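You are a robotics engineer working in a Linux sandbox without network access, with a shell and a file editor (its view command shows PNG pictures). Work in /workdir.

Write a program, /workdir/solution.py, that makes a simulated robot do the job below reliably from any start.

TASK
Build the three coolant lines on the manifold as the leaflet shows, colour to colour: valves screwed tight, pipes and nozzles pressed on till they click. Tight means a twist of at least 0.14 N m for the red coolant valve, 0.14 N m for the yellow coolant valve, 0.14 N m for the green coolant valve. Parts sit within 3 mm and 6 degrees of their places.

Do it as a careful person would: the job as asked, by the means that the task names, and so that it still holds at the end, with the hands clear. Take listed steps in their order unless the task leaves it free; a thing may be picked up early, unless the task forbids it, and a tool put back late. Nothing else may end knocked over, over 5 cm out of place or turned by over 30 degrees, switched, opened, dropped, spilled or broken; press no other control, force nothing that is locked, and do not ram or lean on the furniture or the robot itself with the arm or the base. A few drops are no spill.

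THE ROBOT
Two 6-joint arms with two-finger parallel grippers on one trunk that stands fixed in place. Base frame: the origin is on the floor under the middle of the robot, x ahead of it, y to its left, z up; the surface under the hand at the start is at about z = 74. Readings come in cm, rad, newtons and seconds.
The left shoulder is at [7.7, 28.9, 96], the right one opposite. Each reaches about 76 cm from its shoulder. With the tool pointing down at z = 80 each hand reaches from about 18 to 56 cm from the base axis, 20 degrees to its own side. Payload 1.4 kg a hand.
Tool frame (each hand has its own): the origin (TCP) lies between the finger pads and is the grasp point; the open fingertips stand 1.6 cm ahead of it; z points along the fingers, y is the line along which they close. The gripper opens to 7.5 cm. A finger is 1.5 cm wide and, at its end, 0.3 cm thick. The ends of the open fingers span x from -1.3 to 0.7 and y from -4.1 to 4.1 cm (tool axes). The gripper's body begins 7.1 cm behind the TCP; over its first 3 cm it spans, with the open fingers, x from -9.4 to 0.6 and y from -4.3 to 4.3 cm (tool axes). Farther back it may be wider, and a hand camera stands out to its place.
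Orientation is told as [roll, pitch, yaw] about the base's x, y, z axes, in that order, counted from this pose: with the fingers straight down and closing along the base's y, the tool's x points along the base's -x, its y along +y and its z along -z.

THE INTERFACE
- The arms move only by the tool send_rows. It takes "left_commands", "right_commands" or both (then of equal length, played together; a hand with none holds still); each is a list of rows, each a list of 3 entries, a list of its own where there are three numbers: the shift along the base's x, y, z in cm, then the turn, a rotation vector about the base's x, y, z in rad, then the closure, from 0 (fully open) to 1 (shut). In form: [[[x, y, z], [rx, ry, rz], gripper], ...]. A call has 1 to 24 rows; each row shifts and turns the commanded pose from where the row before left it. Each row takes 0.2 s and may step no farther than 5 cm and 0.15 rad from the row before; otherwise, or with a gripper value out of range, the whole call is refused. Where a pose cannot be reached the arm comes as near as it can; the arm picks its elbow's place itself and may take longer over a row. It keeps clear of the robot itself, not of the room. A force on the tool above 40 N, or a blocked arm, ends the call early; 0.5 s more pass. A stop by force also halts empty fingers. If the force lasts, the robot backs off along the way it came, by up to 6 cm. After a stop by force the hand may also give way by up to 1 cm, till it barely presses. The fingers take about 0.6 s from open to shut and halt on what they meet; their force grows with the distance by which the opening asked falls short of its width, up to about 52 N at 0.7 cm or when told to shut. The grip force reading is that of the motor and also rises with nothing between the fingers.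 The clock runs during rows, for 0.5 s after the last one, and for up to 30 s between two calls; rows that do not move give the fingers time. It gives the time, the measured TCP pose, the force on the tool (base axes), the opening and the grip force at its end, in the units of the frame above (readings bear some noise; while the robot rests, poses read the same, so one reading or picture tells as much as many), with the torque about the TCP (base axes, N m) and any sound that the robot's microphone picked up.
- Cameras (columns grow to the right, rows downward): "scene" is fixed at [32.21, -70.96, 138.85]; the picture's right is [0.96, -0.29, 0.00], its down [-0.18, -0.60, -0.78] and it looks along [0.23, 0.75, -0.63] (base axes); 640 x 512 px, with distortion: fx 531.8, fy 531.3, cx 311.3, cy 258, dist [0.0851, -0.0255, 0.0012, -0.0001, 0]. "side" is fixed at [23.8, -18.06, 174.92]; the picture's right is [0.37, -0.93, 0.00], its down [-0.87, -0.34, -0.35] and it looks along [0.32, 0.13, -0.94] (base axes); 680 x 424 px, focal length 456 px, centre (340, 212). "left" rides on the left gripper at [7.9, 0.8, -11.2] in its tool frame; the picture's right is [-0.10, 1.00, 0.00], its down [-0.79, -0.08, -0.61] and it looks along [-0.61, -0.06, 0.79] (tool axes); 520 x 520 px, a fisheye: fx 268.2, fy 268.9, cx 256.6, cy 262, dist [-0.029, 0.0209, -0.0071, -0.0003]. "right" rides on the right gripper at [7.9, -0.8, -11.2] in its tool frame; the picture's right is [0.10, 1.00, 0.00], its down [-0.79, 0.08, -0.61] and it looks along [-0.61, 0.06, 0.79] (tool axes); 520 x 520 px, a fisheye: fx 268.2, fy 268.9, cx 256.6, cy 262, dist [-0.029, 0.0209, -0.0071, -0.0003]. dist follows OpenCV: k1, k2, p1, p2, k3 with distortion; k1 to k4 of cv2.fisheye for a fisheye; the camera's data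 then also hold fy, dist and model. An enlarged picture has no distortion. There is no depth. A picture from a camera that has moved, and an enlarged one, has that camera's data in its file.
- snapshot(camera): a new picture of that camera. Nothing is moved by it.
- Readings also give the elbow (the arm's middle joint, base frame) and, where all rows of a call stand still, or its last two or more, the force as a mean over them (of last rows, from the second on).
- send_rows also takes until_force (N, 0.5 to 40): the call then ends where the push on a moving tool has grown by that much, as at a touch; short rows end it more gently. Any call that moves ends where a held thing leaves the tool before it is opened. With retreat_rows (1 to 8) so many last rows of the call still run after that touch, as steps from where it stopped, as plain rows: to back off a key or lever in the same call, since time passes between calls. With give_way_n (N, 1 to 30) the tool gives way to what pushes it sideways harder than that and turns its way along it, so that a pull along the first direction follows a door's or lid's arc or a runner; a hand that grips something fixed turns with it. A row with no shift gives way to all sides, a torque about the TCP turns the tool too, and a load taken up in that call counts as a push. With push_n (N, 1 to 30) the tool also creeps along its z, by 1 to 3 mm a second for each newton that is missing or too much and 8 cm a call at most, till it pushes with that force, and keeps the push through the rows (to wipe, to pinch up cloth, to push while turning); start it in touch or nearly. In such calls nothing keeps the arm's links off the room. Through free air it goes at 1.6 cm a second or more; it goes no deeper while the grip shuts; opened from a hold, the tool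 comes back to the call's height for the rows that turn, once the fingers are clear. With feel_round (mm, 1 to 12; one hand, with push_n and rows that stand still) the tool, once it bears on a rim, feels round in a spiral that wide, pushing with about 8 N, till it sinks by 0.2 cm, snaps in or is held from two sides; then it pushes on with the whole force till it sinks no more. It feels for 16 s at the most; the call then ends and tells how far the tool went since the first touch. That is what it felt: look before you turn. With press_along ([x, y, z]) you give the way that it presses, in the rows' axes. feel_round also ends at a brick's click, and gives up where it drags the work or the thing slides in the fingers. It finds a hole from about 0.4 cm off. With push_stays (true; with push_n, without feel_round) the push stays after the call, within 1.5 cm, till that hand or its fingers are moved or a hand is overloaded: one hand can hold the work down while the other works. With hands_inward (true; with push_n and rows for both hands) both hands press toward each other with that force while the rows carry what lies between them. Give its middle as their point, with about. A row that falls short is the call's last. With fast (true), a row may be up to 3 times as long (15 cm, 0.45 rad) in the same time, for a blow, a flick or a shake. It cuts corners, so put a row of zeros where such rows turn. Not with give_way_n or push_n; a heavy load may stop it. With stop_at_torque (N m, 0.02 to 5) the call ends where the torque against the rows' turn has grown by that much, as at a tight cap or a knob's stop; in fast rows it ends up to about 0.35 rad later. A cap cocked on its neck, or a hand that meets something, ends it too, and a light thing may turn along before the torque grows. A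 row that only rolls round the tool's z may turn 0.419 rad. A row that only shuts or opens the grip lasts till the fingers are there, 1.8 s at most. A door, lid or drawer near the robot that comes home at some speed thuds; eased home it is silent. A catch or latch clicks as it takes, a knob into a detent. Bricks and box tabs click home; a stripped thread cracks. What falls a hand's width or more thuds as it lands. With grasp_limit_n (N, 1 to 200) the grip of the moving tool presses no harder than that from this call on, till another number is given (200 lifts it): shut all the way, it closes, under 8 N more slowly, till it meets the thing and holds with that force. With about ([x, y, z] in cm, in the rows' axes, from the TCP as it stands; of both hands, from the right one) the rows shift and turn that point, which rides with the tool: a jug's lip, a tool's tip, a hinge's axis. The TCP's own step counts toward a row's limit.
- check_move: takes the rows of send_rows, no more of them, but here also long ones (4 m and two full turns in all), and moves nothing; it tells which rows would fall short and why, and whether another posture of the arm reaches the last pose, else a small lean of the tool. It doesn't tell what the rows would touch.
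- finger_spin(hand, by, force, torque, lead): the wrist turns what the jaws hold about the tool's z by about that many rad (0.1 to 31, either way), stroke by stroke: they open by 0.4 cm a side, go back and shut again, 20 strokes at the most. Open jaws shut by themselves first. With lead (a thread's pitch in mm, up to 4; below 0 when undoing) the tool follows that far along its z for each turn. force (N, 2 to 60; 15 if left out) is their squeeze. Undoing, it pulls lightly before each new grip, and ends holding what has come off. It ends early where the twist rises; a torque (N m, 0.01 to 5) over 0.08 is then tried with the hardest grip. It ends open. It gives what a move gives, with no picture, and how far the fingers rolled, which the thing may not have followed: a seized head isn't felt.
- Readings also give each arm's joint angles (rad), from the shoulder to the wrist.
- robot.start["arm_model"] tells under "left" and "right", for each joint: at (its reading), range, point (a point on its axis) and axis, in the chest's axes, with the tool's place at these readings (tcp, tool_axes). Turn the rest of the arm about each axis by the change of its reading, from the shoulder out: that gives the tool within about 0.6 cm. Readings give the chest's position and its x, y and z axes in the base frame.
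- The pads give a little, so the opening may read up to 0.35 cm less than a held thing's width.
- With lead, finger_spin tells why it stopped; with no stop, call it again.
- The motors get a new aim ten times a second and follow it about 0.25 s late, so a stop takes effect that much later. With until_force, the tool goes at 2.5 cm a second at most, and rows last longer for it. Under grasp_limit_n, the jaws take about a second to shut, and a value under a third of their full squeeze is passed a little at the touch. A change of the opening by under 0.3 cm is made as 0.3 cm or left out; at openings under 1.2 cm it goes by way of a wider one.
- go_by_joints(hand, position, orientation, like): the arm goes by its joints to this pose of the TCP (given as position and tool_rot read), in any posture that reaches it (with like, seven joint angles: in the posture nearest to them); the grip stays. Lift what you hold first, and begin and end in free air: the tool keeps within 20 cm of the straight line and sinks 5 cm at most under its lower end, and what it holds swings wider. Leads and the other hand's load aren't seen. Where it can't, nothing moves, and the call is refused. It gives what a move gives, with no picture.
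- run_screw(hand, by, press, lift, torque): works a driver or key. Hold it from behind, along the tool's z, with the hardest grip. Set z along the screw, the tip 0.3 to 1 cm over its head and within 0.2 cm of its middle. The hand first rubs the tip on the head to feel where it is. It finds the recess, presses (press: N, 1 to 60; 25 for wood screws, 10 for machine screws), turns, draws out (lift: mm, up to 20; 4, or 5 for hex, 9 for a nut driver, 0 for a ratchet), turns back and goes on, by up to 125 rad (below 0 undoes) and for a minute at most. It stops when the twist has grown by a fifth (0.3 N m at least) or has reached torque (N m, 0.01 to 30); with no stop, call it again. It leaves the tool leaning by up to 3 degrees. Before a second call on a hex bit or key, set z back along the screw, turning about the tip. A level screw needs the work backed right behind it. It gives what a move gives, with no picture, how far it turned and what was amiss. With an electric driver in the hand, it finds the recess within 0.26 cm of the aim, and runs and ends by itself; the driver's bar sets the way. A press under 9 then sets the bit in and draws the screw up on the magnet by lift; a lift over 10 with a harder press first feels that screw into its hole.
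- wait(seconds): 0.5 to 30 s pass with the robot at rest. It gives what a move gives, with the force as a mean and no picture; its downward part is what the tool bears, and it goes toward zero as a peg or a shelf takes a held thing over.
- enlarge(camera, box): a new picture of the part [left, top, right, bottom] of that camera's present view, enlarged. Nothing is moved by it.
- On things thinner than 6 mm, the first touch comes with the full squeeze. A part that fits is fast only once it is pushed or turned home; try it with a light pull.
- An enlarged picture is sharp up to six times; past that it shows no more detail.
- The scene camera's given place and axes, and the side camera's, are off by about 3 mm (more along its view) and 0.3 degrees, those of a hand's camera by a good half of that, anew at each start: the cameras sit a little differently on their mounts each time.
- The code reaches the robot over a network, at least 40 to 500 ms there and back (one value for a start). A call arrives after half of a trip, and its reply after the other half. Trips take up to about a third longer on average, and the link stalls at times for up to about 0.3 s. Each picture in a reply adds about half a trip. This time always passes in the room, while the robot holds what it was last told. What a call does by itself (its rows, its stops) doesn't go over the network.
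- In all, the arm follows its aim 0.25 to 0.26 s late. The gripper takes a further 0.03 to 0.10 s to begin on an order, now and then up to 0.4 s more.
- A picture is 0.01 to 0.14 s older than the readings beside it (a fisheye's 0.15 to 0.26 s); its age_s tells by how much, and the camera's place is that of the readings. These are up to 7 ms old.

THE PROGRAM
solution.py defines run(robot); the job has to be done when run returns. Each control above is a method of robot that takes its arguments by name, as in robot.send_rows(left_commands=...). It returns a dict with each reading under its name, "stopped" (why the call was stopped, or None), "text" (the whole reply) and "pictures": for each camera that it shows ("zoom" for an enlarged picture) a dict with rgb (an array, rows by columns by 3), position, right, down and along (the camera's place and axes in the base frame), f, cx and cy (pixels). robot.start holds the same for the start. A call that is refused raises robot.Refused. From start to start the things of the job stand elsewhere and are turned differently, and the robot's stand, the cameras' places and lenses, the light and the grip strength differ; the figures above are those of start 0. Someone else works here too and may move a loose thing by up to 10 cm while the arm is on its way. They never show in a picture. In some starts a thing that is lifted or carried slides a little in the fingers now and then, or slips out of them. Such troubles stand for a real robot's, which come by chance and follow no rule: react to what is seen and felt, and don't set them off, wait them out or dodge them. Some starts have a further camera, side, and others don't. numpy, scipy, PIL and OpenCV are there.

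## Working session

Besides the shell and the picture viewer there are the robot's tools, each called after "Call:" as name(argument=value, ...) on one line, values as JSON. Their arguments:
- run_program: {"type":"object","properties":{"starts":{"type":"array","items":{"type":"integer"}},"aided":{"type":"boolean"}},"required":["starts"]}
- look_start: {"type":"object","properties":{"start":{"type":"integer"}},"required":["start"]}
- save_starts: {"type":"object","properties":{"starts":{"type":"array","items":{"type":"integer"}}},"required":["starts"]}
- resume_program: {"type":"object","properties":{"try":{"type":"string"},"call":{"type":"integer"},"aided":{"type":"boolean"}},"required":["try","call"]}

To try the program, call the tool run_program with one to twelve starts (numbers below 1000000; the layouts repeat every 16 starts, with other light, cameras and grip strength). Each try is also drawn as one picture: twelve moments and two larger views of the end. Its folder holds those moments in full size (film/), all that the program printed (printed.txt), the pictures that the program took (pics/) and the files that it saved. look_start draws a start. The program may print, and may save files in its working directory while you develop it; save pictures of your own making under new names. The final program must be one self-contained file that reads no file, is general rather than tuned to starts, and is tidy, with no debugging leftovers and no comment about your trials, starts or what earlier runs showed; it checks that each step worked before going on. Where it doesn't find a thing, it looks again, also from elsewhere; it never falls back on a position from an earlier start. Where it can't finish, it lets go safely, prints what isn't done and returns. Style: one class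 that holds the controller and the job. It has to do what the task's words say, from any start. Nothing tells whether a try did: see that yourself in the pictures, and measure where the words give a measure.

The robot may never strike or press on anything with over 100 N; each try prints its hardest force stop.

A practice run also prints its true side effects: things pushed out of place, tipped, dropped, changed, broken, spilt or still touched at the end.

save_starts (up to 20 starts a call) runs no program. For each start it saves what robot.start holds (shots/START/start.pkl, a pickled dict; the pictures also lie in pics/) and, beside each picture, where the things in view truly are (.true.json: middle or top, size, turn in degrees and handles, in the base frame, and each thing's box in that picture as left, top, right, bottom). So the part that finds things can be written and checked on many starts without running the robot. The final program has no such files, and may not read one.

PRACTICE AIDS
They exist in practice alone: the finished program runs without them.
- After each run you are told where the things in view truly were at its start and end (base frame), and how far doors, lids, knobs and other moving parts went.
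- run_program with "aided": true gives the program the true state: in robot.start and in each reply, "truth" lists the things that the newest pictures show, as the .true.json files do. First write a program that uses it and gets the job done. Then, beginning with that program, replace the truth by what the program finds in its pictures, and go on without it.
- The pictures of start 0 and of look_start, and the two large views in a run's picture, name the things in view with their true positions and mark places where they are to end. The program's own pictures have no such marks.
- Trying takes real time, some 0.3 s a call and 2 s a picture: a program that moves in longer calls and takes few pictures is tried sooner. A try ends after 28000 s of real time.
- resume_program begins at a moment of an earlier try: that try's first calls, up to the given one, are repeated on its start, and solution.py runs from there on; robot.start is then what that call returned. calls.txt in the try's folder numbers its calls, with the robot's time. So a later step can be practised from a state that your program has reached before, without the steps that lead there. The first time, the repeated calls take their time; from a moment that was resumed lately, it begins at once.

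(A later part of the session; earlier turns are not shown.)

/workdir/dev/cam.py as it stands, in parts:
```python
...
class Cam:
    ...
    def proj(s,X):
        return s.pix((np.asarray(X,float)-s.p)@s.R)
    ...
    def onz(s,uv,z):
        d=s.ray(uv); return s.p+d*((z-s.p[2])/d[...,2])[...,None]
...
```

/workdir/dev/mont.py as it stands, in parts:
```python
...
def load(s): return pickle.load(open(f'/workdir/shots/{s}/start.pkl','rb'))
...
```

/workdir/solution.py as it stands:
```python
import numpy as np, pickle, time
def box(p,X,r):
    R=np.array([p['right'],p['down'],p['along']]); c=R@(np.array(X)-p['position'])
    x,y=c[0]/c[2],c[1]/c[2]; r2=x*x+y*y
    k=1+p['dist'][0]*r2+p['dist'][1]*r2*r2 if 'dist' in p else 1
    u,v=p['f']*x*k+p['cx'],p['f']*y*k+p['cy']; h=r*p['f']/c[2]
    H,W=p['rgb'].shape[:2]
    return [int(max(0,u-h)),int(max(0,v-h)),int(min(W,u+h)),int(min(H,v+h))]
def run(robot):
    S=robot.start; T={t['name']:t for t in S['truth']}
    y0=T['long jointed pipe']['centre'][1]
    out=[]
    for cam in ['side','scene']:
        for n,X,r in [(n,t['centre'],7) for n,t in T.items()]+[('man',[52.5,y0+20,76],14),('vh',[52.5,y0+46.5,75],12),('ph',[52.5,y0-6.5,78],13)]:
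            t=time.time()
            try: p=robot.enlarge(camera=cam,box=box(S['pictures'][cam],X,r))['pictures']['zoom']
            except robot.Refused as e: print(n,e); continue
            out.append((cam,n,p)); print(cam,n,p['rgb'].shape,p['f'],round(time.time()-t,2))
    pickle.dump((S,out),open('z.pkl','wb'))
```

View /workdir/dev/a.png

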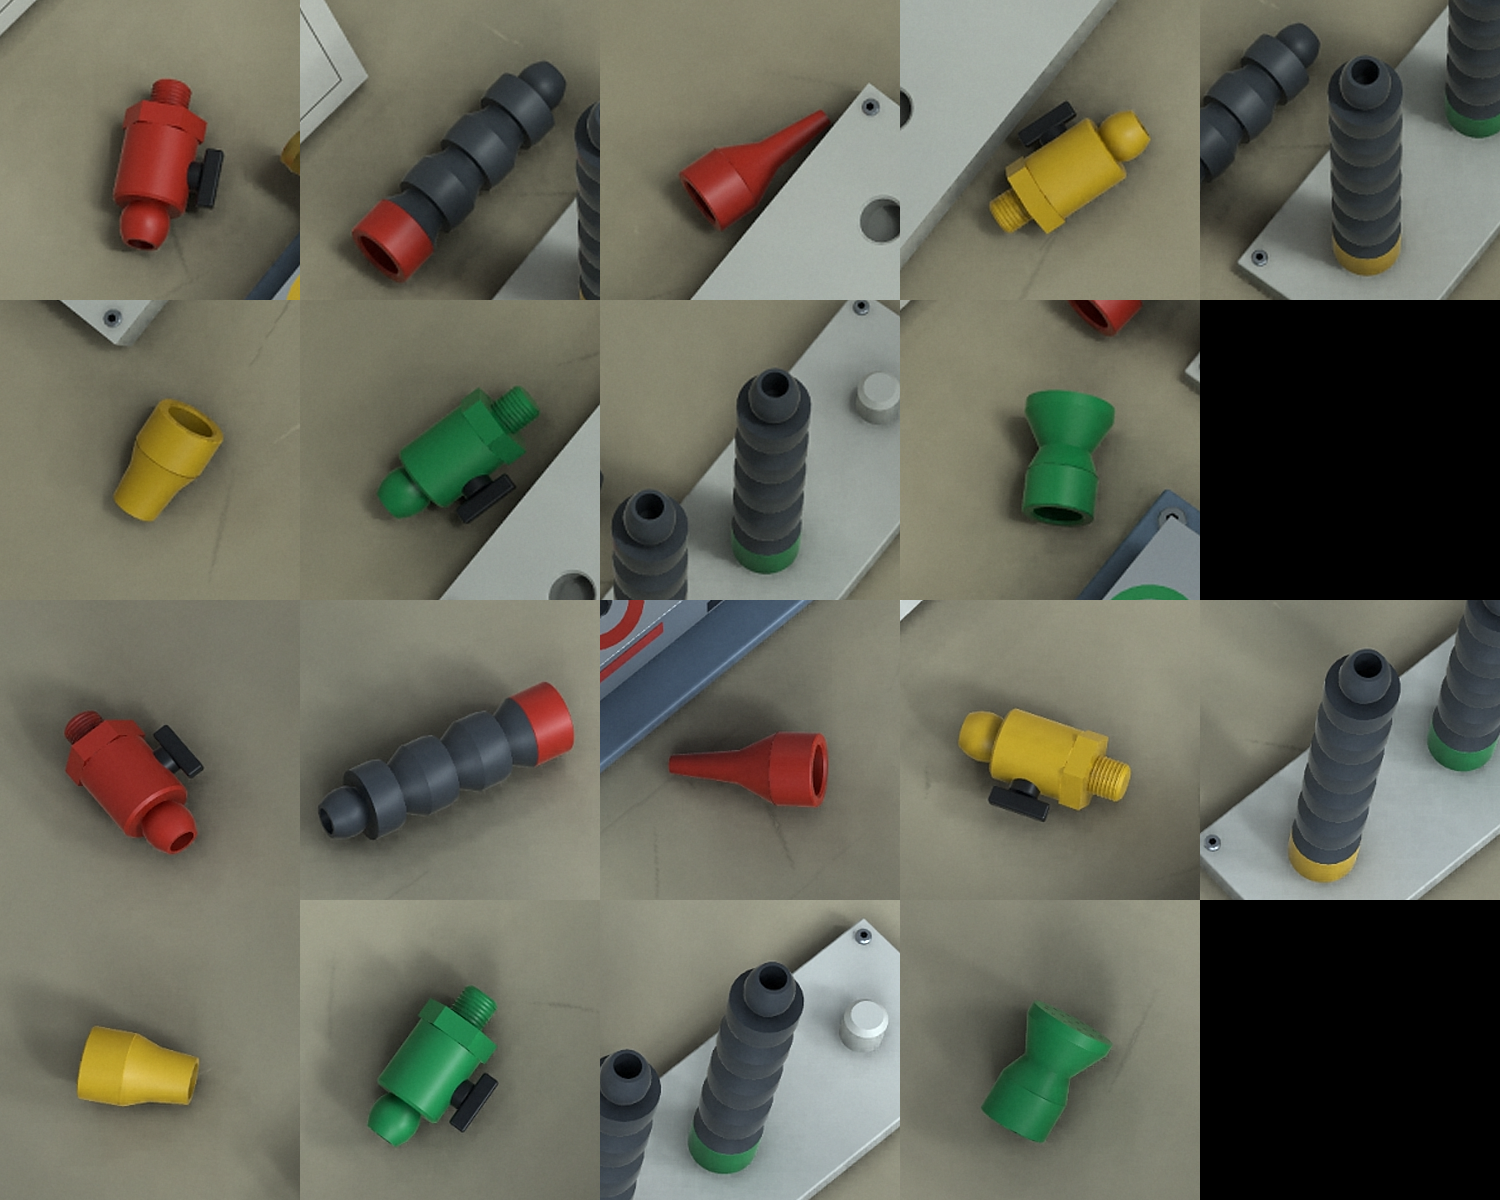

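```bash
cd /workdir; python3 - <<'E'
import sys; sys.path.insert(0,'/workdir/dev')
from cam import *
np.set_printoptions(precision=2,suppress=True)
def rings(p):
    hsv=cv2.cvtColor(p['rgb'],cv2.COLOR_RGB2HSV); H,S,V=[hsv[...,i].astype(int) for i in range(3)]
    out={}
    for n,m in dict(r=(H<8)|(H>170),y=(H>15)&(H<32),g=(H>55)&(H<90)).items():
        m=(m&(S>130)&(V>50)).astype(np.uint8)
        cs,hi=cv2.findContours(m,cv2.RETR_CCOMP,cv2.CHAIN_APPROX_NONE)
        best=max([(cv2.contourArea(c),i) for i,c in enumerate(cs) if hi[0,i,3]>=0],default=None)
        if best and best[0]>500: out[n]=(cs[best[1]][:,0].astype(float),cs[hi[0,best[1],3]][:,0].astype(float))
    return out
for s in [15,9,11]:
    S,out=pickle.load(open(f'runs/003_start{s}/z.pkl','rb'))
    P={(c,n):p for c,n,p in out}
    a,b=P['side','man'],P['scene','man']; ca,cb=Cam(a),Cam(b); ra,rb=rings(a),rings(b)
    for k in 'ryg':
        if k in ra and k in rb:
            r=[]
            for c,q in ((ca,ra),(cb,rb)):
                for j in (0,1):
                    w=c.onz(q[k][j],77.6)[:,:2].astype(np.float32); e=cv2.fitEllipse(w*100); r.append(np.r_[e[0],e[1]]/100)
            print(s,k,*r)
    if s==15:
        def ortho(c,z,x0,x1,y0,y1,k=40):
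            xs,ys=np.meshgrid(np.arange(x1,x0,-1/k),np.arange(y1,y0,-1/k),indexing='ij')
            uv=c.proj(np.stack([xs,ys,xs*0+z],-1)).astype(np.float32)
            im=cv2.remap(c.rgb[:,:,::-1].copy(),uv[...,0],uv[...,1],cv2.INTER_LINEAR)
            for x in range(x0,x1): cv2.line(im,(0,(x1-x)*k),(8,(x1-x)*k),(0,0,255)); cv2.putText(im,str(x),(10,(x1-x)*k+4),0,.35,(0,0,255))
            for y in range(y0,y1): cv2.line(im,((y1-y)*k,0),((y1-y)*k,8),(0,0,255)); cv2.putText(im,str(y),((y1-y)*k-8,20),0,.35,(0,0,255))
            return im
        cv2.imwrite('dev/a.png',np.vstack([ortho(ca,77.6,47,58,-23,9),ortho(Cam(P['side','vh']),75.6,47,58,3,35),ortho(Cam(P['side','ph']),74.8,47,58,-50,-18)]))
        print(ca.p,cb.p)
E
```

```text
15 r [49.71 -0.09  2.7   2.72] [49.71 -0.09  3.49  3.51] [50.28  0.42  2.7   2.71] [50.28  0.42  3.5   3.53]
15 y [49.69 -7.63  2.72  2.73] [49.68 -7.63  3.48  3.48] [50.27 -7.15  2.7   2.72] [50.26 -7.15  3.51  3.53]
15 g [ 49.66 -15.16   2.7    2.72] [ 49.66 -15.16   3.49   3.5 ] [ 50.25 -14.72   2.72   2.74] [ 50.25 -14.72   3.48   3.51]
[ 21.02  13.1  184.93] [ 11.25 -49.03 169.73]
9 r [50.36 -0.37  2.79  2.79] [50.36 -0.37  3.43  3.44] [49.98  0.01  2.73  2.74] [49.98  0.02  3.46  3.49]
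9 y [50.36 -7.92  2.78  2.8 ] [50.36 -7.92  3.43  3.44] [49.94 -7.52  2.72  2.75] [49.94 -7.52  3.44  3.48]
9 g [ 50.36 -15.48   2.8    2.81] [ 50.36 -15.47   3.42   3.43] [ 49.91 -15.06   2.72   2.77] [ 49.9  -15.05   3.43   3.49]
11 r [50.08  5.45  2.72  2.72] [50.09  5.45  3.51  3.52] [50.05  4.79  2.67  2.69] [50.05  4.79  3.46  3.51]
11 y [50.1  -2.11  2.76  2.77] [50.1  -2.11  3.45  3.48] [50.06 -2.7   2.69  2.69] [50.05 -2.7   3.47  3.49]
11 g [50.12 -9.67  2.71  2.73] [50.12 -9.67  3.5   3.51] [ 50.06 -10.19   2.68   2.7 ] [ 50.05 -10.19   3.47   3.5 ]
```

View /workdir/dev/a.png

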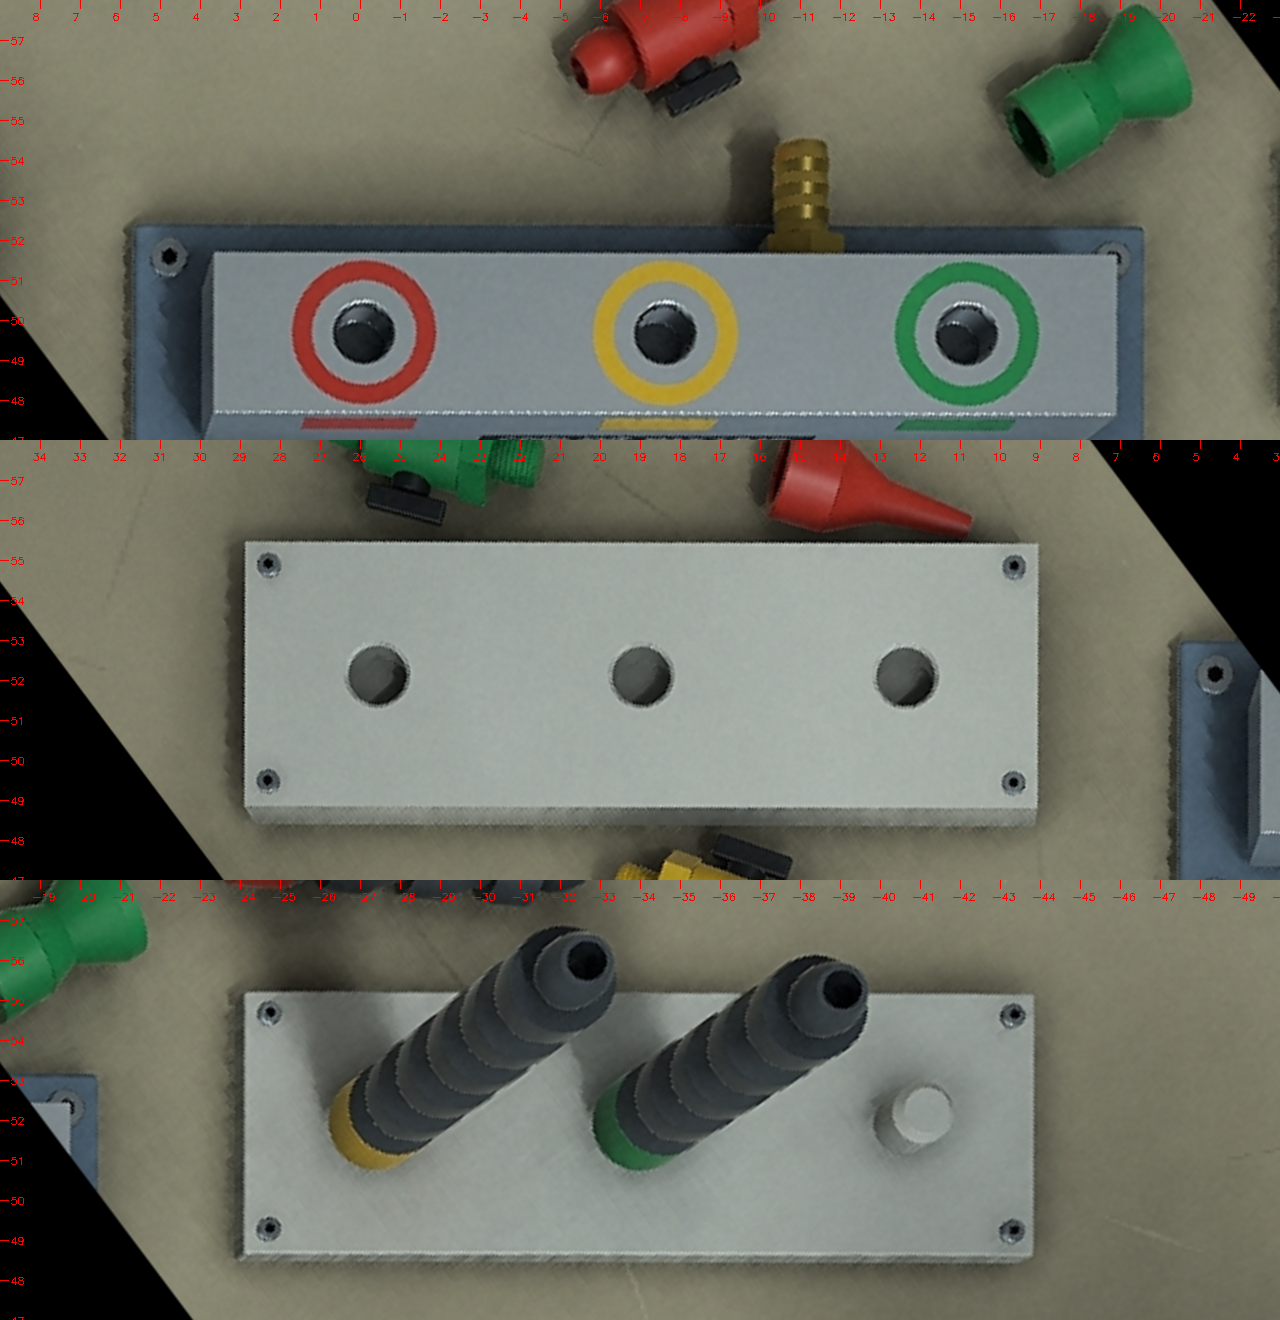

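```bash
cd /workdir; cat > dev/kin.py <<'E'
import numpy as np
from scipy.spatial.transform import Rotation as Ro
R0=np.diag([-1.,1,-1])
def rv(v): return Ro.from_rotvec(v).as_matrix()
def lg(R): return Ro.from_matrix(R).as_rotvec()
def rpy(r): return Ro.from_euler('xyz',r).as_matrix()@R0
IDX=[0,1,3,4,5,6]
class Arm:
    def __init__(s,start,h):
        m=start['arm_model'][h]; C=np.array(start['chest axes']).T; c=np.array(start['chest position'])
        s.h=h; s.at=np.array(m['at'])[IDX]; s.rng=np.array(m['range'])[IDX]
        s.pt=np.array(m['point'])[IDX]@C.T+c; a=np.array(m['axis'])[IDX]@C.T; s.ax=a/np.linalg.norm(a,axis=1)[:,None]
        s.tcp=C@np.array(m['tcp'])+c; R=C@np.array(m['tool_axes']).T; u,_,v=np.linalg.svd(R); s.R=u@v
    def fk(s,q,full=False):
        R=np.eye(3); t=np.zeros(3); P=[];A=[]
        for i in range(6):
            P.append(R@s.pt[i]+t); A.append(R@s.ax[i])
            r=rv(s.ax[i]*(q[i]-s.at[i])); t=t+R@(s.pt[i]-r@s.pt[i]); R=R@r
        if full: return R@s.tcp+t,R@s.R,np.array(P),np.array(A)
        return R@s.tcp+t,R@s.R
    def ik(s,p,R,q):
        q=np.array(q,float)
        for _ in range(60):
            p0,r0,P,A=s.fk(q,True); e=np.r_[p-p0,20*lg(R@r0.T)]
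            if np.abs(e).max()<1e-3: break
            J=np.vstack([np.cross(A,p0-P).T,20*A.T]); d=J.T@np.linalg.solve(J@J.T+.05*np.eye(6),e)
            q=np.clip(q+d*min(1,.3/np.abs(d).max()),s.rng[:,0],s.rng[:,1])
        return q,np.abs(e).max()
def look(az,pitch,roll=0):
    "tool leaning outward by pitch (deg) toward azimuth az, rolled about its z"
    return rv([0,0,np.radians(az)])@rv([0,-np.radians(pitch),0])@R0@rv([0,0,np.radians(roll)])
E
cat > dev/mk.sh <<'E'
#!/bin/bash
# builds an experiment as solution.py
cd /workdir; (for f in "$@"; do grep -v -E '^from (cam|kin|exp|model) import' dev/$f; done) > solution.py
E
chmod +x dev/mk.sh
cat > dev/e1.py <<'E'
import pickle,time
def run(robot):
    np.set_printoptions(precision=3,suppress=True,linewidth=200)
    S=robot.start; h='right'; A=Arm(S,h); log=open('log.txt','w')
    def go(rows,**k):
        t=time.time(); r=robot.send_rows(right_commands=rows,**k)
        p=np.array(r['right_position']); q=np.array(r['right_joint angles'])[IDX]; pf,Rf=A.fk(q)
        print(np.sum([x[0] for x in rows],0),p,r['right_tool_rot'],r['right_contact_force'],r['right_ft_torque'],'fk',pf-p,np.degrees(lg(Rf@rpy(r['right_tool_rot']).T)),r['time_s'],round(time.time()-t,2),list(r['pictures']),file=log)
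        return r
    print(S['right_position'],file=log)
    r=go([[[0,0,0],[0,0,0],0]]); print(r['text'],file=log)
    r=go([[[0,0,0],[0,0,0],0]])
    r=go([[[2,1,-1],[0,0,0],0]]*8)
    r=go([[[0,0,0],[0,0,0],0]]*3)
    for d in ([.1,0,0],[-.1,0,0],[0,.1,0],[0,-.1,0],[0,0,.1],[0,0,-.1]):
        for i in range(10): go([[d,[0,0,0],0]])
    for i in range(6): go([[[0,0,0],[0,0,.01],0]])
    for i in range(6): go([[[0,0,0],[0,0,-.01],0]])
    for i in range(6): go([[[0,0,0],[0,-.01,0],0]])
    for i in range(6): go([[[0,0,0],[0,.01,0],0]])
    r=go([[[0,0,0],[0,0,0],1]]); print(r['text'],file=log)
    r=robot.check_move(right_commands=[[[20,0,0],[0,0,0],1]]); print(r,file=log)
    log.close()
E
dev/mk.sh kin.py e1.py
```

```text
(no output)
```

Call:
run_program(starts=[15])

```text
start 15: the program ran to its end; ended at 80 s after 90 calls; force stops 0; side effects: none; picture: runs/004_start15/film.png
truly, at the start (base frame, cm): red coolant valve middle [58.4, -8.5, 75.2], turned -152.0 degrees; short jointed pipe middle [59.2, -28.1, 75.2], turned -94.0 degrees; red needle nozzle middle [57.2, 13.2, 74.9], turned -103.0 degrees; yellow coolant valve middle [46.8, 16.9, 75.2], turned -19.0 degrees; long jointed pipe middle [52.5, -27.4, 81.1], turned -90.0 degrees; yellow wide nozzle middle [45.6, 30.9, 75.1], turned 92.0 degrees; green coolant valve middle [58.3, 24.4, 75.2], turned 165.0 degrees; medium jointed pipe middle [52.5, -34.0, 80.1], turned -90.0 degrees; green shower nozzle middle [56.8, -19.0, 75.3], turned 32.0 degrees
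truly, at the end (base frame, cm): red coolant valve middle [58.4, -8.5, 75.2], turned -152.0 degrees; short jointed pipe middle [59.2, -28.1, 75.2], turned -94.0 degrees; red needle nozzle middle [57.2, 13.2, 74.9], turned -103.0 degrees; yellow coolant valve middle [46.8, 16.9, 75.2], turned -19.0 degrees; long jointed pipe middle [52.5, -27.4, 81.1], turned -90.0 degrees; yellow wide nozzle middle [45.6, 30.9, 75.1], turned 92.0 degrees; green coolant valve middle [58.3, 24.4, 75.2], turned 165.0 degrees; medium jointed pipe middle [52.5, -34.0, 80.1], turned -90.0 degrees; green shower nozzle middle [56.8, -19.0, 75.3], turned 32.0 degrees
```

```bash
cd /workdir; cat runs/004_start15/log.txt | cut -c1-190 | awk 'NR<30 || NR>107 {print; next} {print substr($0,1,105)}'
```

```text
[24.97, -47.81, 97.01]
[0 0 0] [ 24.99 -47.8   97.02] [-0.012, 0.007, -0.007] [-0.7, 0.3, 1.0] [-0.01, 0.03, 0.0] fk [ 0.003 -0.054 -0.012] [-0.094 -0.086 -0.02 ] 0.9 0.84 []
time_s: 0.9
left_position: [27.41, 44.82, 96.93]
left_tool_rot: [0.009, 0.012, 0.002]
left_contact_force: [-0.7, 0.6, 0.1]
left_mean force: [-0.22, -0.18, -0.02]
left_ft_torque: [0.0, -0.04, 0.02]
left_grip_width: 7.5
left_grasp_force: 0.0
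left_joint angles: [-0.515, 0.103, 0.0, 1.761, 1.283, 1.585, -0.513]
left_elbow: [10.1, 32.31, 122.29]
right_position: [24.99, -47.8, 97.02]
right_tool_rot: [-0.012, 0.007, -0.007]
right_contact_force: [-0.7, 0.3, 1.0]
right_mean force: [0.25, -0.19, 0.0]
right_ft_torque: [-0.01, 0.03, 0.0]
right_grip_width: 7.5
right_grasp_force: 0.1
right_joint angles: [-0.644, 0.082, 0.0, 1.78, 1.276, 1.585, -0.637]
right_elbow: [9.3, -32.52, 122.3]
right joints allow a turn about the tool's z of: [2.793, -1.396]
chest position: [0.01, -0.01, 95.99]
chest axes: [[1.0, 0.0, 0.0], [0.0, 1.0, 0.0], [0.0, 0.0, 1.0]]
[0 0 0] [ 24.99 -47.8   97.02] [-0.012, 0.007, -0.007] [0.0, -0.2, 0.2] [0.02, 0.01, -0.02] fk [ 0.003 -0.054 -0.012] [-0.094 -0.086 -0.02 ] 1.7 0.79 []
[16  8 -8] [ 40.39 -39.51  89.42] [-0.005, 0.017, -0.005] [-2.1, 1.5, -0.1] [0.02, 0.03, 0.02] fk [-0.005 -0.029 -0.041] [-0.024  0.001  0.099] 4.0 2.1 []
[0 0 0] [ 40.41 -39.52  89.43] [-0.005, 0.016, -0.005] [-1.3, -0.6, -0.2] [0.0, 0.03, 0.01] fk [ 0.004 -0.025 -0.031] [-0.037  0.002  0.099] 5.3 1.28 []
[0.1 0.  0. ] [ 40.49 -39.58  89.41] [-0.005, 0.016, -0.005] [-1.3, -0.5, 0.2] [0.0, 0.01, 0.01] fk [ 0.018  0.012 -0.032] [-0.051 -0.053  0.099] 6.1 1.25 []
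[0.1 0.  0. ] [ 40.65 -39.6   89.33] [-0.005, 0.014, -0.005] [-2.0, 0.9, -1.2] [0.0, 0.02, 0.03] fk [-0.029  0.004 -0.005] [-0.037  0.117  0.099] 7.0 0.57 []
[0.1 0.  0. ] [ 40.84 -39.65  89.3 ] [-0.005, 0.014, -0.005] [-1.0, 0.5, -0.6] [0.03, 0.05, 0.03] fk [-0.
[0.1 0.  0. ] [ 40.9  -39.64  89.27] [-0.005, 0.014, -0.003] [-1.3, 0.1, -0.5] [0.03, 0.02, 0.0] fk [ 0.0
[0.1 0.  0. ] [ 41.05 -39.68  89.28] [-0.005, 0.011, -0.004] [-1.7, 0.1, -0.8] [0.0, -0.01, 0.0] fk [-0.0
[0.1 0.  0. ] [ 41.05 -39.7   89.3 ] [-0.007, 0.011, -0.005] [-1.0, 0.6, -1.1] [0.02, -0.02, 0.02] fk [-0
[0.1 0.  0. ] [ 41.23 -39.72  89.23] [-0.007, 0.009, -0.004] [-1.9, 0.0, -0.4] [-0.01, 0.01, -0.01] fk [ 
[0.1 0.  0. ] [ 41.36 -39.78  89.25] [-0.007, 0.007, -0.005] [-1.9, -0.1, -0.7] [-0.01, 0.0, 0.01] fk [ 0
[0.1 0.  0. ] [ 41.41 -39.76  89.29] [-0.007, 0.005, -0.005] [-1.5, -0.3, -0.8] [-0.01, 0.0, 0.0] fk [ 0.
[0.1 0.  0. ] [ 41.67 -39.82  89.29] [-0.009, 0.0, -0.005] [-0.9, -0.3, -0.6] [0.01, -0.01, 0.03] fk [ 0.
[-0.1  0.   0. ] [ 41.68 -39.82  89.3 ] [-0.009, 0.0, -0.005] [-1.4, 1.4, -0.1] [-0.02, 0.01, 0.04] fk [-
[-0.1  0.   0. ] [ 41.69 -39.81  89.31] [-0.009, 0.0, -0.003] [0.2, -0.4, 0.0] [-0.03, 0.0, 0.03] fk [ 0.
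[-0.1  0.   0. ] [ 41.68 -39.83  89.29] [-0.009, 0.0, -0.005] [-0.8, 0.3, -0.3] [0.0, -0.03, 0.01] fk [-0
[-0.1  0.   0. ] [ 41.66 -39.87  89.3 ] [-0.009, 0.0, -0.005] [0.8, -0.2, 0.3] [0.02, 0.01, 0.02] fk [ 0.
[-0.1  0.   0. ] [ 41.55 -39.81  89.18] [-0.009, 0.004, -0.005] [0.6, -1.1, 0.9] [0.03, -0.01, -0.02] fk 
[-0.1  0.   0. ] [ 41.44 -39.8   89.12] [-0.007, 0.007, -0.005] [0.8, -0.7, 0.0] [0.01, 0.0, 0.04] fk [ 0
[-0.1  0.   0. ] [ 41.3  -39.76  88.99] [-0.005, 0.012, -0.005] [0.8, -0.7, 0.7] [-0.01, 0.0, 0.0] fk [-0
[-0.1  0.   0. ] [ 41.19 -39.76  88.88] [-0.005, 0.016, -0.005] [0.8, 0.0, -0.1] [0.03, 0.02, 0.05] fk [-
[-0.1  0.   0. ] [ 41.08 -39.81  88.82] [-0.005, 0.017, -0.007] [2.1, -0.3, 0.1] [0.02, 0.02, -0.01] fk [
[-0.1  0.   0. ] [ 40.95 -39.69  88.64] [-0.004, 0.021, -0.005] [3.1, 0.0, -0.4] [0.02, 0.06, 0.0] fk [ 0
[0.  0.1 0. ] [ 40.94 -39.68  88.64] [-0.003, 0.023, -0.005] [0.9, 0.0, 0.5] [-0.02, 0.02, 0.02] fk [ 0.0
[0.  0.1 0. ] [ 40.95 -39.64  88.64] [-0.003, 0.023, -0.005] [1.2, -0.3, -0.6] [0.01, -0.01, 0.02] fk [ 0
[0.  0.1 0. ] [ 40.87 -39.59  88.62] [-0.003, 0.023, -0.005] [1.1, -1.1, 0.1] [-0.02, 0.07, 0.01] fk [-0.
[0.  0.1 0. ] [ 40.87 -39.53  88.61] [-0.003, 0.023, -0.005] [1.1, -1.0, -0.5] [0.01, 0.04, -0.03] fk [ 0
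[0.  0.1 0. ] [ 40.83 -39.48  88.58] [-0.003, 0.025, -0.005] [1.4, -1.1, 0.4] [0.04, 0.0, 0.01] fk [ 0.00
[0.  0.1 0. ] [ 40.86 -39.34  88.59] [-0.003, 0.025, -0.005] [1.5, -0.4, -0.3] [0.02, 0.04, 0.01] fk [ 0.
[0.  0.1 0. ] [ 40.8  -39.3   88.55] [-0.003, 0.025, -0.005] [0.5, -0.8, 0.2] [0.01, -0.03, 0.02] fk [ 0.
[0.  0.1 0. ] [ 40.85 -39.15  88.56] [-0.003, 0.025, -0.005] [1.8, -0.8, 0.2] [0.0, -0.01, 0.02] fk [ 0.0
[0.  0.1 0. ] [ 40.84 -39.11  88.59] [-0.003, 0.023, -0.005] [1.7, -0.3, -0.7] [-0.01, -0.01, 0.0] fk [-0
[0.  0.1 0. ] [ 40.89 -38.93  88.59] [-0.003, 0.023, -0.005] [2.1, -0.2, 0.2] [0.05, 0.06, -0.01] fk [-0.
[ 0.  -0.1  0. ] [ 40.88 -38.91  88.6 ] [-0.003, 0.023, -0.005] [1.0, -0.2, 0.3] [0.01, 0.01, 0.01] fk [-
[ 0.  -0.1  0. ] [ 40.86 -38.93  88.56] [-0.003, 0.023, -0.005] [-0.5, 0.1, -0.5] [0.01, 0.03, 0.02] fk [
[ 0.  -0.1  0. ] [ 40.86 -38.96  88.57] [-0.003, 0.023, -0.007] [1.5, 0.1, -0.3] [0.03, 0.02, 0.04] fk [ 
[ 0.  -0.1  0. ] [ 40.85 -38.97  88.58] [-0.003, 0.023, -0.007] [0.3, 0.6, 0.1] [0.06, 0.0, 0.0] fk [ 0.0
[ 0.  -0.1  0. ] [ 40.82 -39.02  88.59] [-0.003, 0.023, -0.008] [0.4, -0.6, -0.1] [0.02, -0.02, 0.02] fk 
[ 0.  -0.1  0. ] [ 40.81 -39.05  88.59] [-0.003, 0.023, -0.008] [0.7, 0.6, 0.0] [0.0, -0.03, -0.06] fk [ 
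[ 0.  -0.1  0. ] [ 40.81 -39.13  88.6 ] [-0.004, 0.023, -0.01] [0.2, -0.7, -0.6] [-0.01, 0.0, -0.01] fk [
[ 0.  -0.1  0. ] [ 40.8  -39.16  88.6 ] [-0.004, 0.023, -0.01] [0.5, 0.4, 0.7] [0.01, 0.02, 0.01] fk [ 0.
[ 0.  -0.1  0. ] [ 40.78 -39.36  88.61] [-0.004, 0.023, -0.012] [-0.3, 0.4, -0.8] [0.01, 0.0, 0.0] fk [-0
[ 0.  -0.1  0. ] [ 40.76 -39.44  88.6 ] [-0.004, 0.023, -0.012] [0.1, 1.2, -0.1] [0.03, -0.03, -0.02] fk 
[0.  0.  0.1] [ 40.77 -39.43  88.62] [-0.004, 0.021, -0.012] [0.8, -0.7, 0.8] [0.0, 0.03, 0.02] fk [-0.00
[0.  0.  0.1] [ 40.76 -39.44  88.62] [-0.004, 0.023, -0.012] [0.3, 0.5, 0.6] [0.04, 0.01, 0.0] fk [-0.015
[0.  0.  0.1] [ 40.76 -39.44  88.65] [-0.004, 0.023, -0.012] [0.3, 0.5, -0.5] [-0.03, -0.03, 0.01] fk [-0
[0.  0.  0.1] [ 40.82 -39.45  88.73] [-0.005, 0.021, -0.012] [0.0, 0.3, -0.3] [0.0, -0.01, -0.01] fk [-0.
[0.  0.  0.1] [ 40.79 -39.46  88.75] [-0.003, 0.021, -0.012] [-0.8, 0.5, -0.9] [0.01, -0.02, -0.01] fk [ 
[0.  0.  0.1] [ 40.74 -39.44  88.77] [-0.003, 0.022, -0.012] [0.0, 0.4, -0.4] [0.0, -0.04, -0.02] fk [ 0.
[0.  0.  0.1] [ 40.75 -39.41  88.9 ] [-0.003, 0.024, -0.01] [-0.2, -0.3, -1.0] [0.01, -0.03, -0.02] fk [-
[0.  0.  0.1] [ 40.76 -39.5   88.88] [-0.003, 0.022, -0.01] [0.2, -0.1, -0.9] [0.0, 0.0, 0.02] fk [ 0.006
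[0.  0.  0.1] [ 40.86 -39.51  89.09] [-0.005, 0.021, -0.011] [-0.4, 0.2, -0.1] [0.01, 0.01, -0.02] fk [-0
[0.  0.  0.1] [ 40.83 -39.52  89.14] [-0.003, 0.023, -0.011] [0.0, -0.3, -1.1] [0.01, 0.0, -0.04] fk [ 0.
[ 0.   0.  -0.1] [ 40.86 -39.53  89.13] [-0.006, 0.021, -0.011] [0.7, 0.3, -0.4] [0.02, -0.03, -0.03] fk 
[ 0.   0.  -0.1] [ 40.87 -39.54  89.13] [-0.006, 0.021, -0.011] [0.1, 0.1, -0.6] [-0.01, -0.05, -0.03] fk
[ 0.   0.  -0.1] [ 40.87 -39.54  89.13] [-0.006, 0.021, -0.011] [-0.4, 0.5, 0.4] [0.04, -0.06, 0.03] fk [
[ 0.   0.  -0.1] [ 40.89 -39.56  89.12] [-0.006, 0.019, -0.011] [-0.7, 1.0, -0.2] [0.01, 0.06, -0.02] fk 
[ 0.   0.  -0.1] [ 40.89 -39.55  89.12] [-0.006, 0.019, -0.011] [0.4, 0.1, -0.7] [-0.04, 0.02, 0.0] fk [ 
[ 0.   0.  -0.1] [ 40.9  -39.55  89.12] [-0.006, 0.019, -0.011] [0.4, -0.9, 0.9] [0.02, 0.02, 0.0] fk [ 0
[ 0.   0.  -0.1] [ 40.95 -39.58  89.09] [-0.005, 0.017, -0.01] [0.9, -0.9, 0.3] [-0.01, 0.05, -0.05] fk [
[ 0.   0.  -0.1] [ 40.98 -39.58  89.07] [-0.005, 0.016, -0.01] [1.7, -0.1, 0.5] [0.01, 0.03, 0.02] fk [-0
[ 0.   0.  -0.1] [ 41.   -39.63  89.06] [-0.007, 0.014, -0.011] [0.5, -0.5, 1.1] [0.02, 0.02, -0.01] fk [
[ 0.   0.  -0.1] [ 40.96 -39.61  89.01] [-0.007, 0.014, -0.011] [0.7, -1.0, -0.2] [-0.05, 0.0, -0.01] fk 
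[0 0 0] [ 40.98 -39.6   88.98] [-0.005, 0.014, -0.007] [0.9, 0.2, 0.9] [0.0, 0.01, -0.01] fk [-0.002 -0.0
[0 0 0] [ 40.99 -39.62  89.  ] [-0.005, 0.014, 0.009] [1.6, -0.2, 1.1] [0.01, 0.0, -0.01] fk [-0.027 -0.0
[0 0 0] [ 40.99 -39.67  88.97] [-0.005, 0.014, 0.011] [-0.2, -0.4, 0.4] [0.02, 0.03, -0.02] fk [-0.012 -0
[0 0 0] [ 40.93 -39.74  88.94] [-0.005, 0.014, 0.025] [2.0, -0.5, 0.4] [0.0, 0.01, 0.0] fk [ 0.004 -0.054
[0 0 0] [ 40.93 -39.73  88.92] [-0.005, 0.016, 0.035] [0.9, -0.3, 1.4] [0.03, -0.02, 0.02] fk [ 0.001 -0.
[0 0 0] [ 40.94 -39.76  88.92] [-0.005, 0.016, 0.046] [1.5, -0.5, -0.2] [-0.02, 0.01, -0.01] fk [-0.008 -
[0 0 0] [ 40.94 -39.74  88.93] [-0.005, 0.016, 0.044] [0.3, 0.7, 0.0] [-0.01, 0.0, 0.01] fk [-0.035 -0.01
[0 0 0] [ 40.93 -39.78  88.92] [-0.005, 0.015, 0.042] [0.6, -0.6, 1.0] [0.03, 0.02, 0.01] fk [-0.044 -0.0
[0 0 0] [ 40.93 -39.75  88.93] [-0.005, 0.016, 0.031] [0.7, -0.3, 0.9] [0.02, 0.01, 0.02] fk [-0.046 -0.0
[0 0 0] [ 40.92 -39.71  88.93] [-0.005, 0.016, 0.024] [-0.4, 0.0, -0.5] [-0.01, 0.02, 0.01] fk [-0.037 -0
[0 0 0] [ 40.93 -39.7   88.91] [-0.005, 0.015, 0.015] [0.4, -0.6, -0.4] [0.03, 0.02, -0.01] fk [-0.048  0
[0 0 0] [ 40.93 -39.66  88.92] [-0.005, 0.016, 0.004] [-0.3, 0.7, 0.6] [0.04, 0.02, -0.01] fk [-0.058 -0.
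[0 0 0] [ 40.85 -39.68  88.65] [-0.005, 0.012, 0.004] [0.4, 0.2, 1.0] [0.02, 0.03, 0.0] fk [-0.009  0.   
[0 0 0] [ 40.88 -39.68  88.55] [-0.009, 0.005, 0.002] [1.0, -1.0, 0.9] [-0.01, 0.01, 0.0] fk [-0.024  0.0
[0 0 0] [ 40.89 -39.68  88.63] [-0.009, -0.005, 0.002] [3.4, 0.2, 0.6] [0.01, 0.03, 0.03] fk [ 0.02   0.0
[0 0 0] [ 40.86 -39.66  88.68] [-0.01, -0.014, 0.002] [1.3, 0.2, 0.3] [-0.01, 0.02, 0.01] fk [-0.005  0.0
[0 0 0] [ 40.86 -39.67  88.7 ] [-0.014, -0.024, 0.002] [2.2, 0.1, 0.1] [0.01, 0.03, 0.0] fk [ 0.021  0.02
[0 0 0] [ 40.87 -39.72  88.71] [-0.014, -0.033, -0.001] [2.6, -0.8, 0.2] [-0.05, 0.04, 0.05] fk [ 0.007 -
[0 0 0] [ 40.85 -39.74  88.68] [-0.016, -0.031, 0.0] [0.2, -0.2, 0.1] [-0.03, 0.0, 0.02] fk [ 0.005 -0.04
[0 0 0] [ 40.76 -39.71  88.71] [-0.012, -0.026, -0.002] [-1.1, 0.2, 0.1] [0.01, -0.02, 0.01] fk [ 0.007 -
[0 0 0] [ 40.9  -39.74  88.91] [-0.016, -0.029, -0.002] [-1.3, 1.0, -1.1] [-0.01, 0.02, -0.01] fk [ 0.029  0.016 -0.036] [ 0.088 -0.008 -0.009] 76.0 0.99 []
[0 0 0] [ 41.01 -39.74  89.18] [-0.016, -0.028, -0.003] [-0.4, 1.2, 0.1] [0.0, -0.03, 0.0] fk [ 0.005 -0.034  0.003] [-0.022 -0.039 -0.013] 76.8 0.98 []
[0 0 0] [ 40.99 -39.76  89.23] [-0.012, -0.019, -0.003] [-1.5, 0.8, -0.3] [0.0, -0.02, 0.0] fk [-0.024 -0.077  0.015] [-0.13  -0.053 -0.132] 77.7 0.98 []
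[0 0 0] [ 40.98 -39.78  89.17] [-0.011, -0.003, -0.004] [-0.8, 0.8, 0.2] [0.03, 0.0, 0.05] fk [-0.008 -0.001 -0.023] [-0.002  0.046  0.039] 78.6 0.89 []
[0 0 0] [ 41.   -39.73  89.17] [-0.011, -0.003, -0.004] [-2.1, 0.7, -0.4] [0.0, -0.03, -0.01] fk [-0.028 -0.042 -0.023] [-0.002  0.045 -0.075] 80.0 1.62 []
time_s: 80.0
left_position: [27.41, 44.81, 96.93]
left_tool_rot: [0.009, 0.012, 0.002]
left_contact_force: [0.2, -0.2, 0.9]
left_mean force: [-0.15, -0.08, -0.24]
left_ft_torque: [0.01, -0.02, -0.03]
left_grip_width: 7.5
left_grasp_force: 0.1
left_joint angles: [-0.515, 0.103, 0.0, 1.761, 1.283, 1.585, -0.513]
left_elbow: [10.1, 32.31, 122.29]
right_position: [41.0, -39.73, 89.17]
right_tool_rot: [-0.011, -0.003, -0.004]
right_contact_force: [-2.1, 0.7, -0.4]
right_mean force: [-1.2, 0.27, -0.26]
right_ft_torque: [0.0, -0.03, -0.01]
right_grip_width: 0.0
right_grasp_force: 39.1
right_joint angles: [-0.239, 0.55, 0.0, 1.473, 1.114, 1.581, -0.234]
right_elbow: [21.3, -33.7, 118.5]
right joints allow a turn about the tool's z of: [2.269, -1.745]
chest position: [0.01, -0.01, 95.99]
chest axes: [[1.0, 0.0, 0.0], [0.0, 1.0, 0.0], [0.0, 0.0, 1.0]]
{'stopped': None, 'text': 'right hand would fall short: row 1 (row 1: joint 4 at its end (1 is at the shoulder); short by 10.0 cm and 0.0 rad; no clear posture reaches the last pose from her
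```

```bash
cd /workdir; cat > dev/e2.py <<'E'
import pickle,time
def run(robot):
    S=robot.start; t00=time.time(); data=[]
    A={h:Arm(S,h) for h in ('left','right')}; qc={h:A[h].at.copy() for h in A}; G={'left':0,'right':0}
    def move(h,q1,speed=1):
        a=A[h]; q0=qc[h]; n=1
        while True:
            P=[a.fk(q0+(q1-q0)*k/n) for k in range(n+1)]
            rows=[[(P[k+1][0]-P[k][0]).tolist(),lg(P[k+1][1]@P[k][1].T).tolist(),G[h]] for k in range(n)]
            if all(np.linalg.norm(r[0])<4*speed and np.linalg.norm(r[1])<.14*speed for r in rows): break
            n+=1
        for k in range(0,n,24): r=robot.send_rows(**{h+'_commands':rows[k:k+24]})
        if r['stopped']: print('stop',r['stopped'])
        qc[h]=q1; return r
    rng=np.random.default_rng(1)
    for h,sg in (('right',-1),('left',1)):
        home=qc[h].copy(); n=0
        while n<22:
            p=np.array([rng.uniform(36,50),sg*rng.uniform(-4,16),rng.uniform(90,98)]); pitch=rng.uniform(-15,50)
            R=look(-sg*rng.uniform(-25,45),pitch,rng.uniform(-70,70))
            q,e=A[h].ik(p,R,qc[h])
            if e>.01 or q[2]<.5 or np.min(np.r_[q-A[h].rng[:,0],A[h].rng[:,1]-q])<.1: continue
            c=p+R@[7.9,0,-11.2]; d=np.array([50,-7.5,78])-c; d=R.T@d/np.linalg.norm(d)
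            if d@[-.61,0,.79]<.75 or d@[-.79,0,-.61]>.05: continue
            n+=1
            r=move(h,q); s=robot.snapshot(camera=h)
            data.append(dict(h=h,qc=q,r=r,pic=s['pictures'][h]))
            if n%4==0:
                z=robot.enlarge(camera=h,box=[110,40,410,340]); data[-1]['zoom']=z['pictures']['zoom']
        move(h,home)
    pickle.dump((S,data),open('z.pkl','wb')); print(t00%10000,time.time()%10000)
E
dev/mk.sh kin.py e2.py
```

```text
(no output)
```

Call:
run_program(starts=[15,9,31])

```text
start 15: the program ran to its end; ended at 115 s after 100 calls; force stops 0; side effects: none; picture: runs/005_start15/film.png
truly, at the start (base frame, cm): red coolant valve middle [58.4, -8.5, 75.2], turned -152.0 degrees; short jointed pipe middle [59.2, -28.1, 75.2], turned -94.0 degrees; red needle nozzle middle [57.2, 13.2, 74.9], turned -103.0 degrees; yellow coolant valve middle [46.8, 16.9, 75.2], turned -19.0 degrees; long jointed pipe middle [52.5, -27.4, 81.1], turned -90.0 degrees; yellow wide nozzle middle [45.6, 30.9, 75.1], turned 92.0 degrees; green coolant valve middle [58.3, 24.4, 75.2], turned 165.0 degrees; medium jointed pipe middle [52.5, -34.0, 80.1], turned -90.0 degrees; green shower nozzle middle [56.8, -19.0, 75.3], turned 32.0 degrees
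truly, at the end (base frame, cm): red coolant valve middle [58.4, -8.5, 75.2], turned -152.0 degrees; short jointed pipe middle [59.2, -28.1, 75.2], turned -94.0 degrees; red needle nozzle middle [57.2, 13.2, 74.9], turned -103.0 degrees; yellow coolant valve middle [46.8, 16.9, 75.2], turned -19.0 degrees; long jointed pipe middle [52.5, -27.4, 81.1], turned -90.0 degrees; yellow wide nozzle middle [45.6, 30.9, 75.1], turned 92.0 degrees; green coolant valve middle [58.3, 24.4, 75.2], turned 165.0 degrees; medium jointed pipe middle [52.5, -34.0, 80.1], turned -90.0 degrees; green shower nozzle middle [56.8, -19.0, 75.3], turned 32.0 degrees
5664.804607391357 5850.165924072266

start 9: the program ran to its end; ended at 142 s after 100 calls; force stops 0; side effects: none; picture: runs/005_start9/film.png
truly, at the start (base frame, cm): red coolant valve middle [48.3, 7.5, 75.5], turned -80.0 degrees; short jointed pipe middle [56.1, -38.4, 75.9], turned 4.0 degrees; red needle nozzle middle [59.6, -0.8, 74.9], turned -120.0 degrees; yellow coolant valve middle [44.7, -10.2, 75.2], turned 8.0 degrees; long jointed pipe middle [52.5, -27.4, 81.1], turned -90.0 degrees; yellow wide nozzle middle [69.8, 13.4, 75.1], turned 117.0 degrees; green coolant valve middle [43.9, -5.3, 75.1], turned -146.0 degrees; medium jointed pipe middle [52.5, -34.0, 80.1], turned -90.0 degrees; green shower nozzle middle [78.4, 19.1, 75.4], turned 67.0 degrees
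truly, at the end (base frame, cm): red coolant valve middle [48.3, 7.5, 75.5], turned -80.0 degrees; short jointed pipe middle [56.1, -38.4, 75.9], turned 4.0 degrees; red needle nozzle middle [59.6, -0.8, 74.9], turned -120.0 degrees; yellow coolant valve middle [44.7, -10.2, 75.2], turned 8.0 degrees; long jointed pipe middle [52.5, -27.4, 81.1], turned -90.0 degrees; yellow wide nozzle middle [69.8, 13.4, 75.1], turned 117.0 degrees; green coolant valve middle [43.9, -5.3, 75.1], turned -146.0 degrees; medium jointed pipe middle [52.5, -34.0, 80.1], turned -90.0 degrees; green shower nozzle middle [78.4, 19.1, 75.4], turned 67.0 degrees
5665.403736591339 5877.1457324028015

start 31: the program ran to its end; ended at 101 s after 100 calls; force stops 0; side effects: none; picture: runs/005_start31/film.png
truly, at the start (base frame, cm): red coolant valve middle [58.4, -8.5, 75.2], turned -152.0 degrees; short jointed pipe middle [59.2, -28.1, 75.2], turned -94.0 degrees; red needle nozzle middle [57.2, 13.2, 74.9], turned -103.0 degrees; yellow coolant valve middle [46.8, 16.9, 75.2], turned -19.0 degrees; long jointed pipe middle [52.5, -27.4, 81.1], turned -90.0 degrees; yellow wide nozzle middle [45.6, 30.9, 75.1], turned 92.0 degrees; green coolant valve middle [58.3, 24.4, 75.2], turned 165.0 degrees; medium jointed pipe middle [52.5, -34.0, 80.1], turned -90.0 degrees; green shower nozzle middle [56.8, -19.0, 75.3], turned 32.0 degrees
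truly, at the end (base frame, cm): red coolant valve middle [58.4, -8.5, 75.2], turned -152.0 degrees; short jointed pipe middle [59.2, -28.1, 75.2], turned -94.0 degrees; red needle nozzle middle [57.2, 13.2, 74.9], turned -103.0 degrees; yellow coolant valve middle [46.8, 16.9, 75.2], turned -19.0 degrees; long jointed pipe middle [52.5, -27.4, 81.1], turned -90.0 degrees; yellow wide nozzle middle [45.6, 30.9, 75.1], turned 92.0 degrees; green coolant valve middle [58.3, 24.4, 75.2], turned 165.0 degrees; medium jointed pipe middle [52.5, -34.0, 80.1], turned -90.0 degrees; green shower nozzle middle [56.8, -19.0, 75.3], turned 32.0 degrees
5668.810813903809 5841.744576931
```

```bash
cd /workdir; python3 - <<'E'
import sys; sys.path.insert(0,'/workdir/dev')
from cam import *
S,D=pickle.load(open('runs/005_start15/z.pkl','rb'))
Z=[d for d in D if 'zoom' in d]
cv2.imwrite('dev/a.png',np.vstack([np.hstack([d['pic']['rgb'] for d in Z[1:4]]),np.hstack([d['zoom']['rgb'] for d in Z[1:4]])])[:,:,::-1])
for k in ('pic','zoom'): print({a:b for a,b in Z[1][k].items() if a!='rgb'})
E
```

```text
{'position': array([ 26.51, -14.86,  98.48]), 'right': array([-0.5464,  0.8246, -0.1467]), 'down': array([0.2348, 0.319 , 0.9182]), 'along': array([ 0.8039,  0.4673, -0.3679]), 'f': 268.2, 'cx': 256.6, 'cy': 262.0, 'fy': 268.9, 'dist': array([-0.029 ,  0.0209, -0.0071, -0.0003]), 'model': 'fisheye', 'age_s': 0.2}
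{'position': array([ 26.51, -14.86,  98.48]), 'right': array([-0.5462,  0.8246, -0.1468]), 'down': array([0.2348, 0.319 , 0.9182]), 'along': array([ 0.804 ,  0.4671, -0.3678]), 'f': 289.0, 'cx': 251.6, 'cy': 404.0, 'age_s': 0.207}
```

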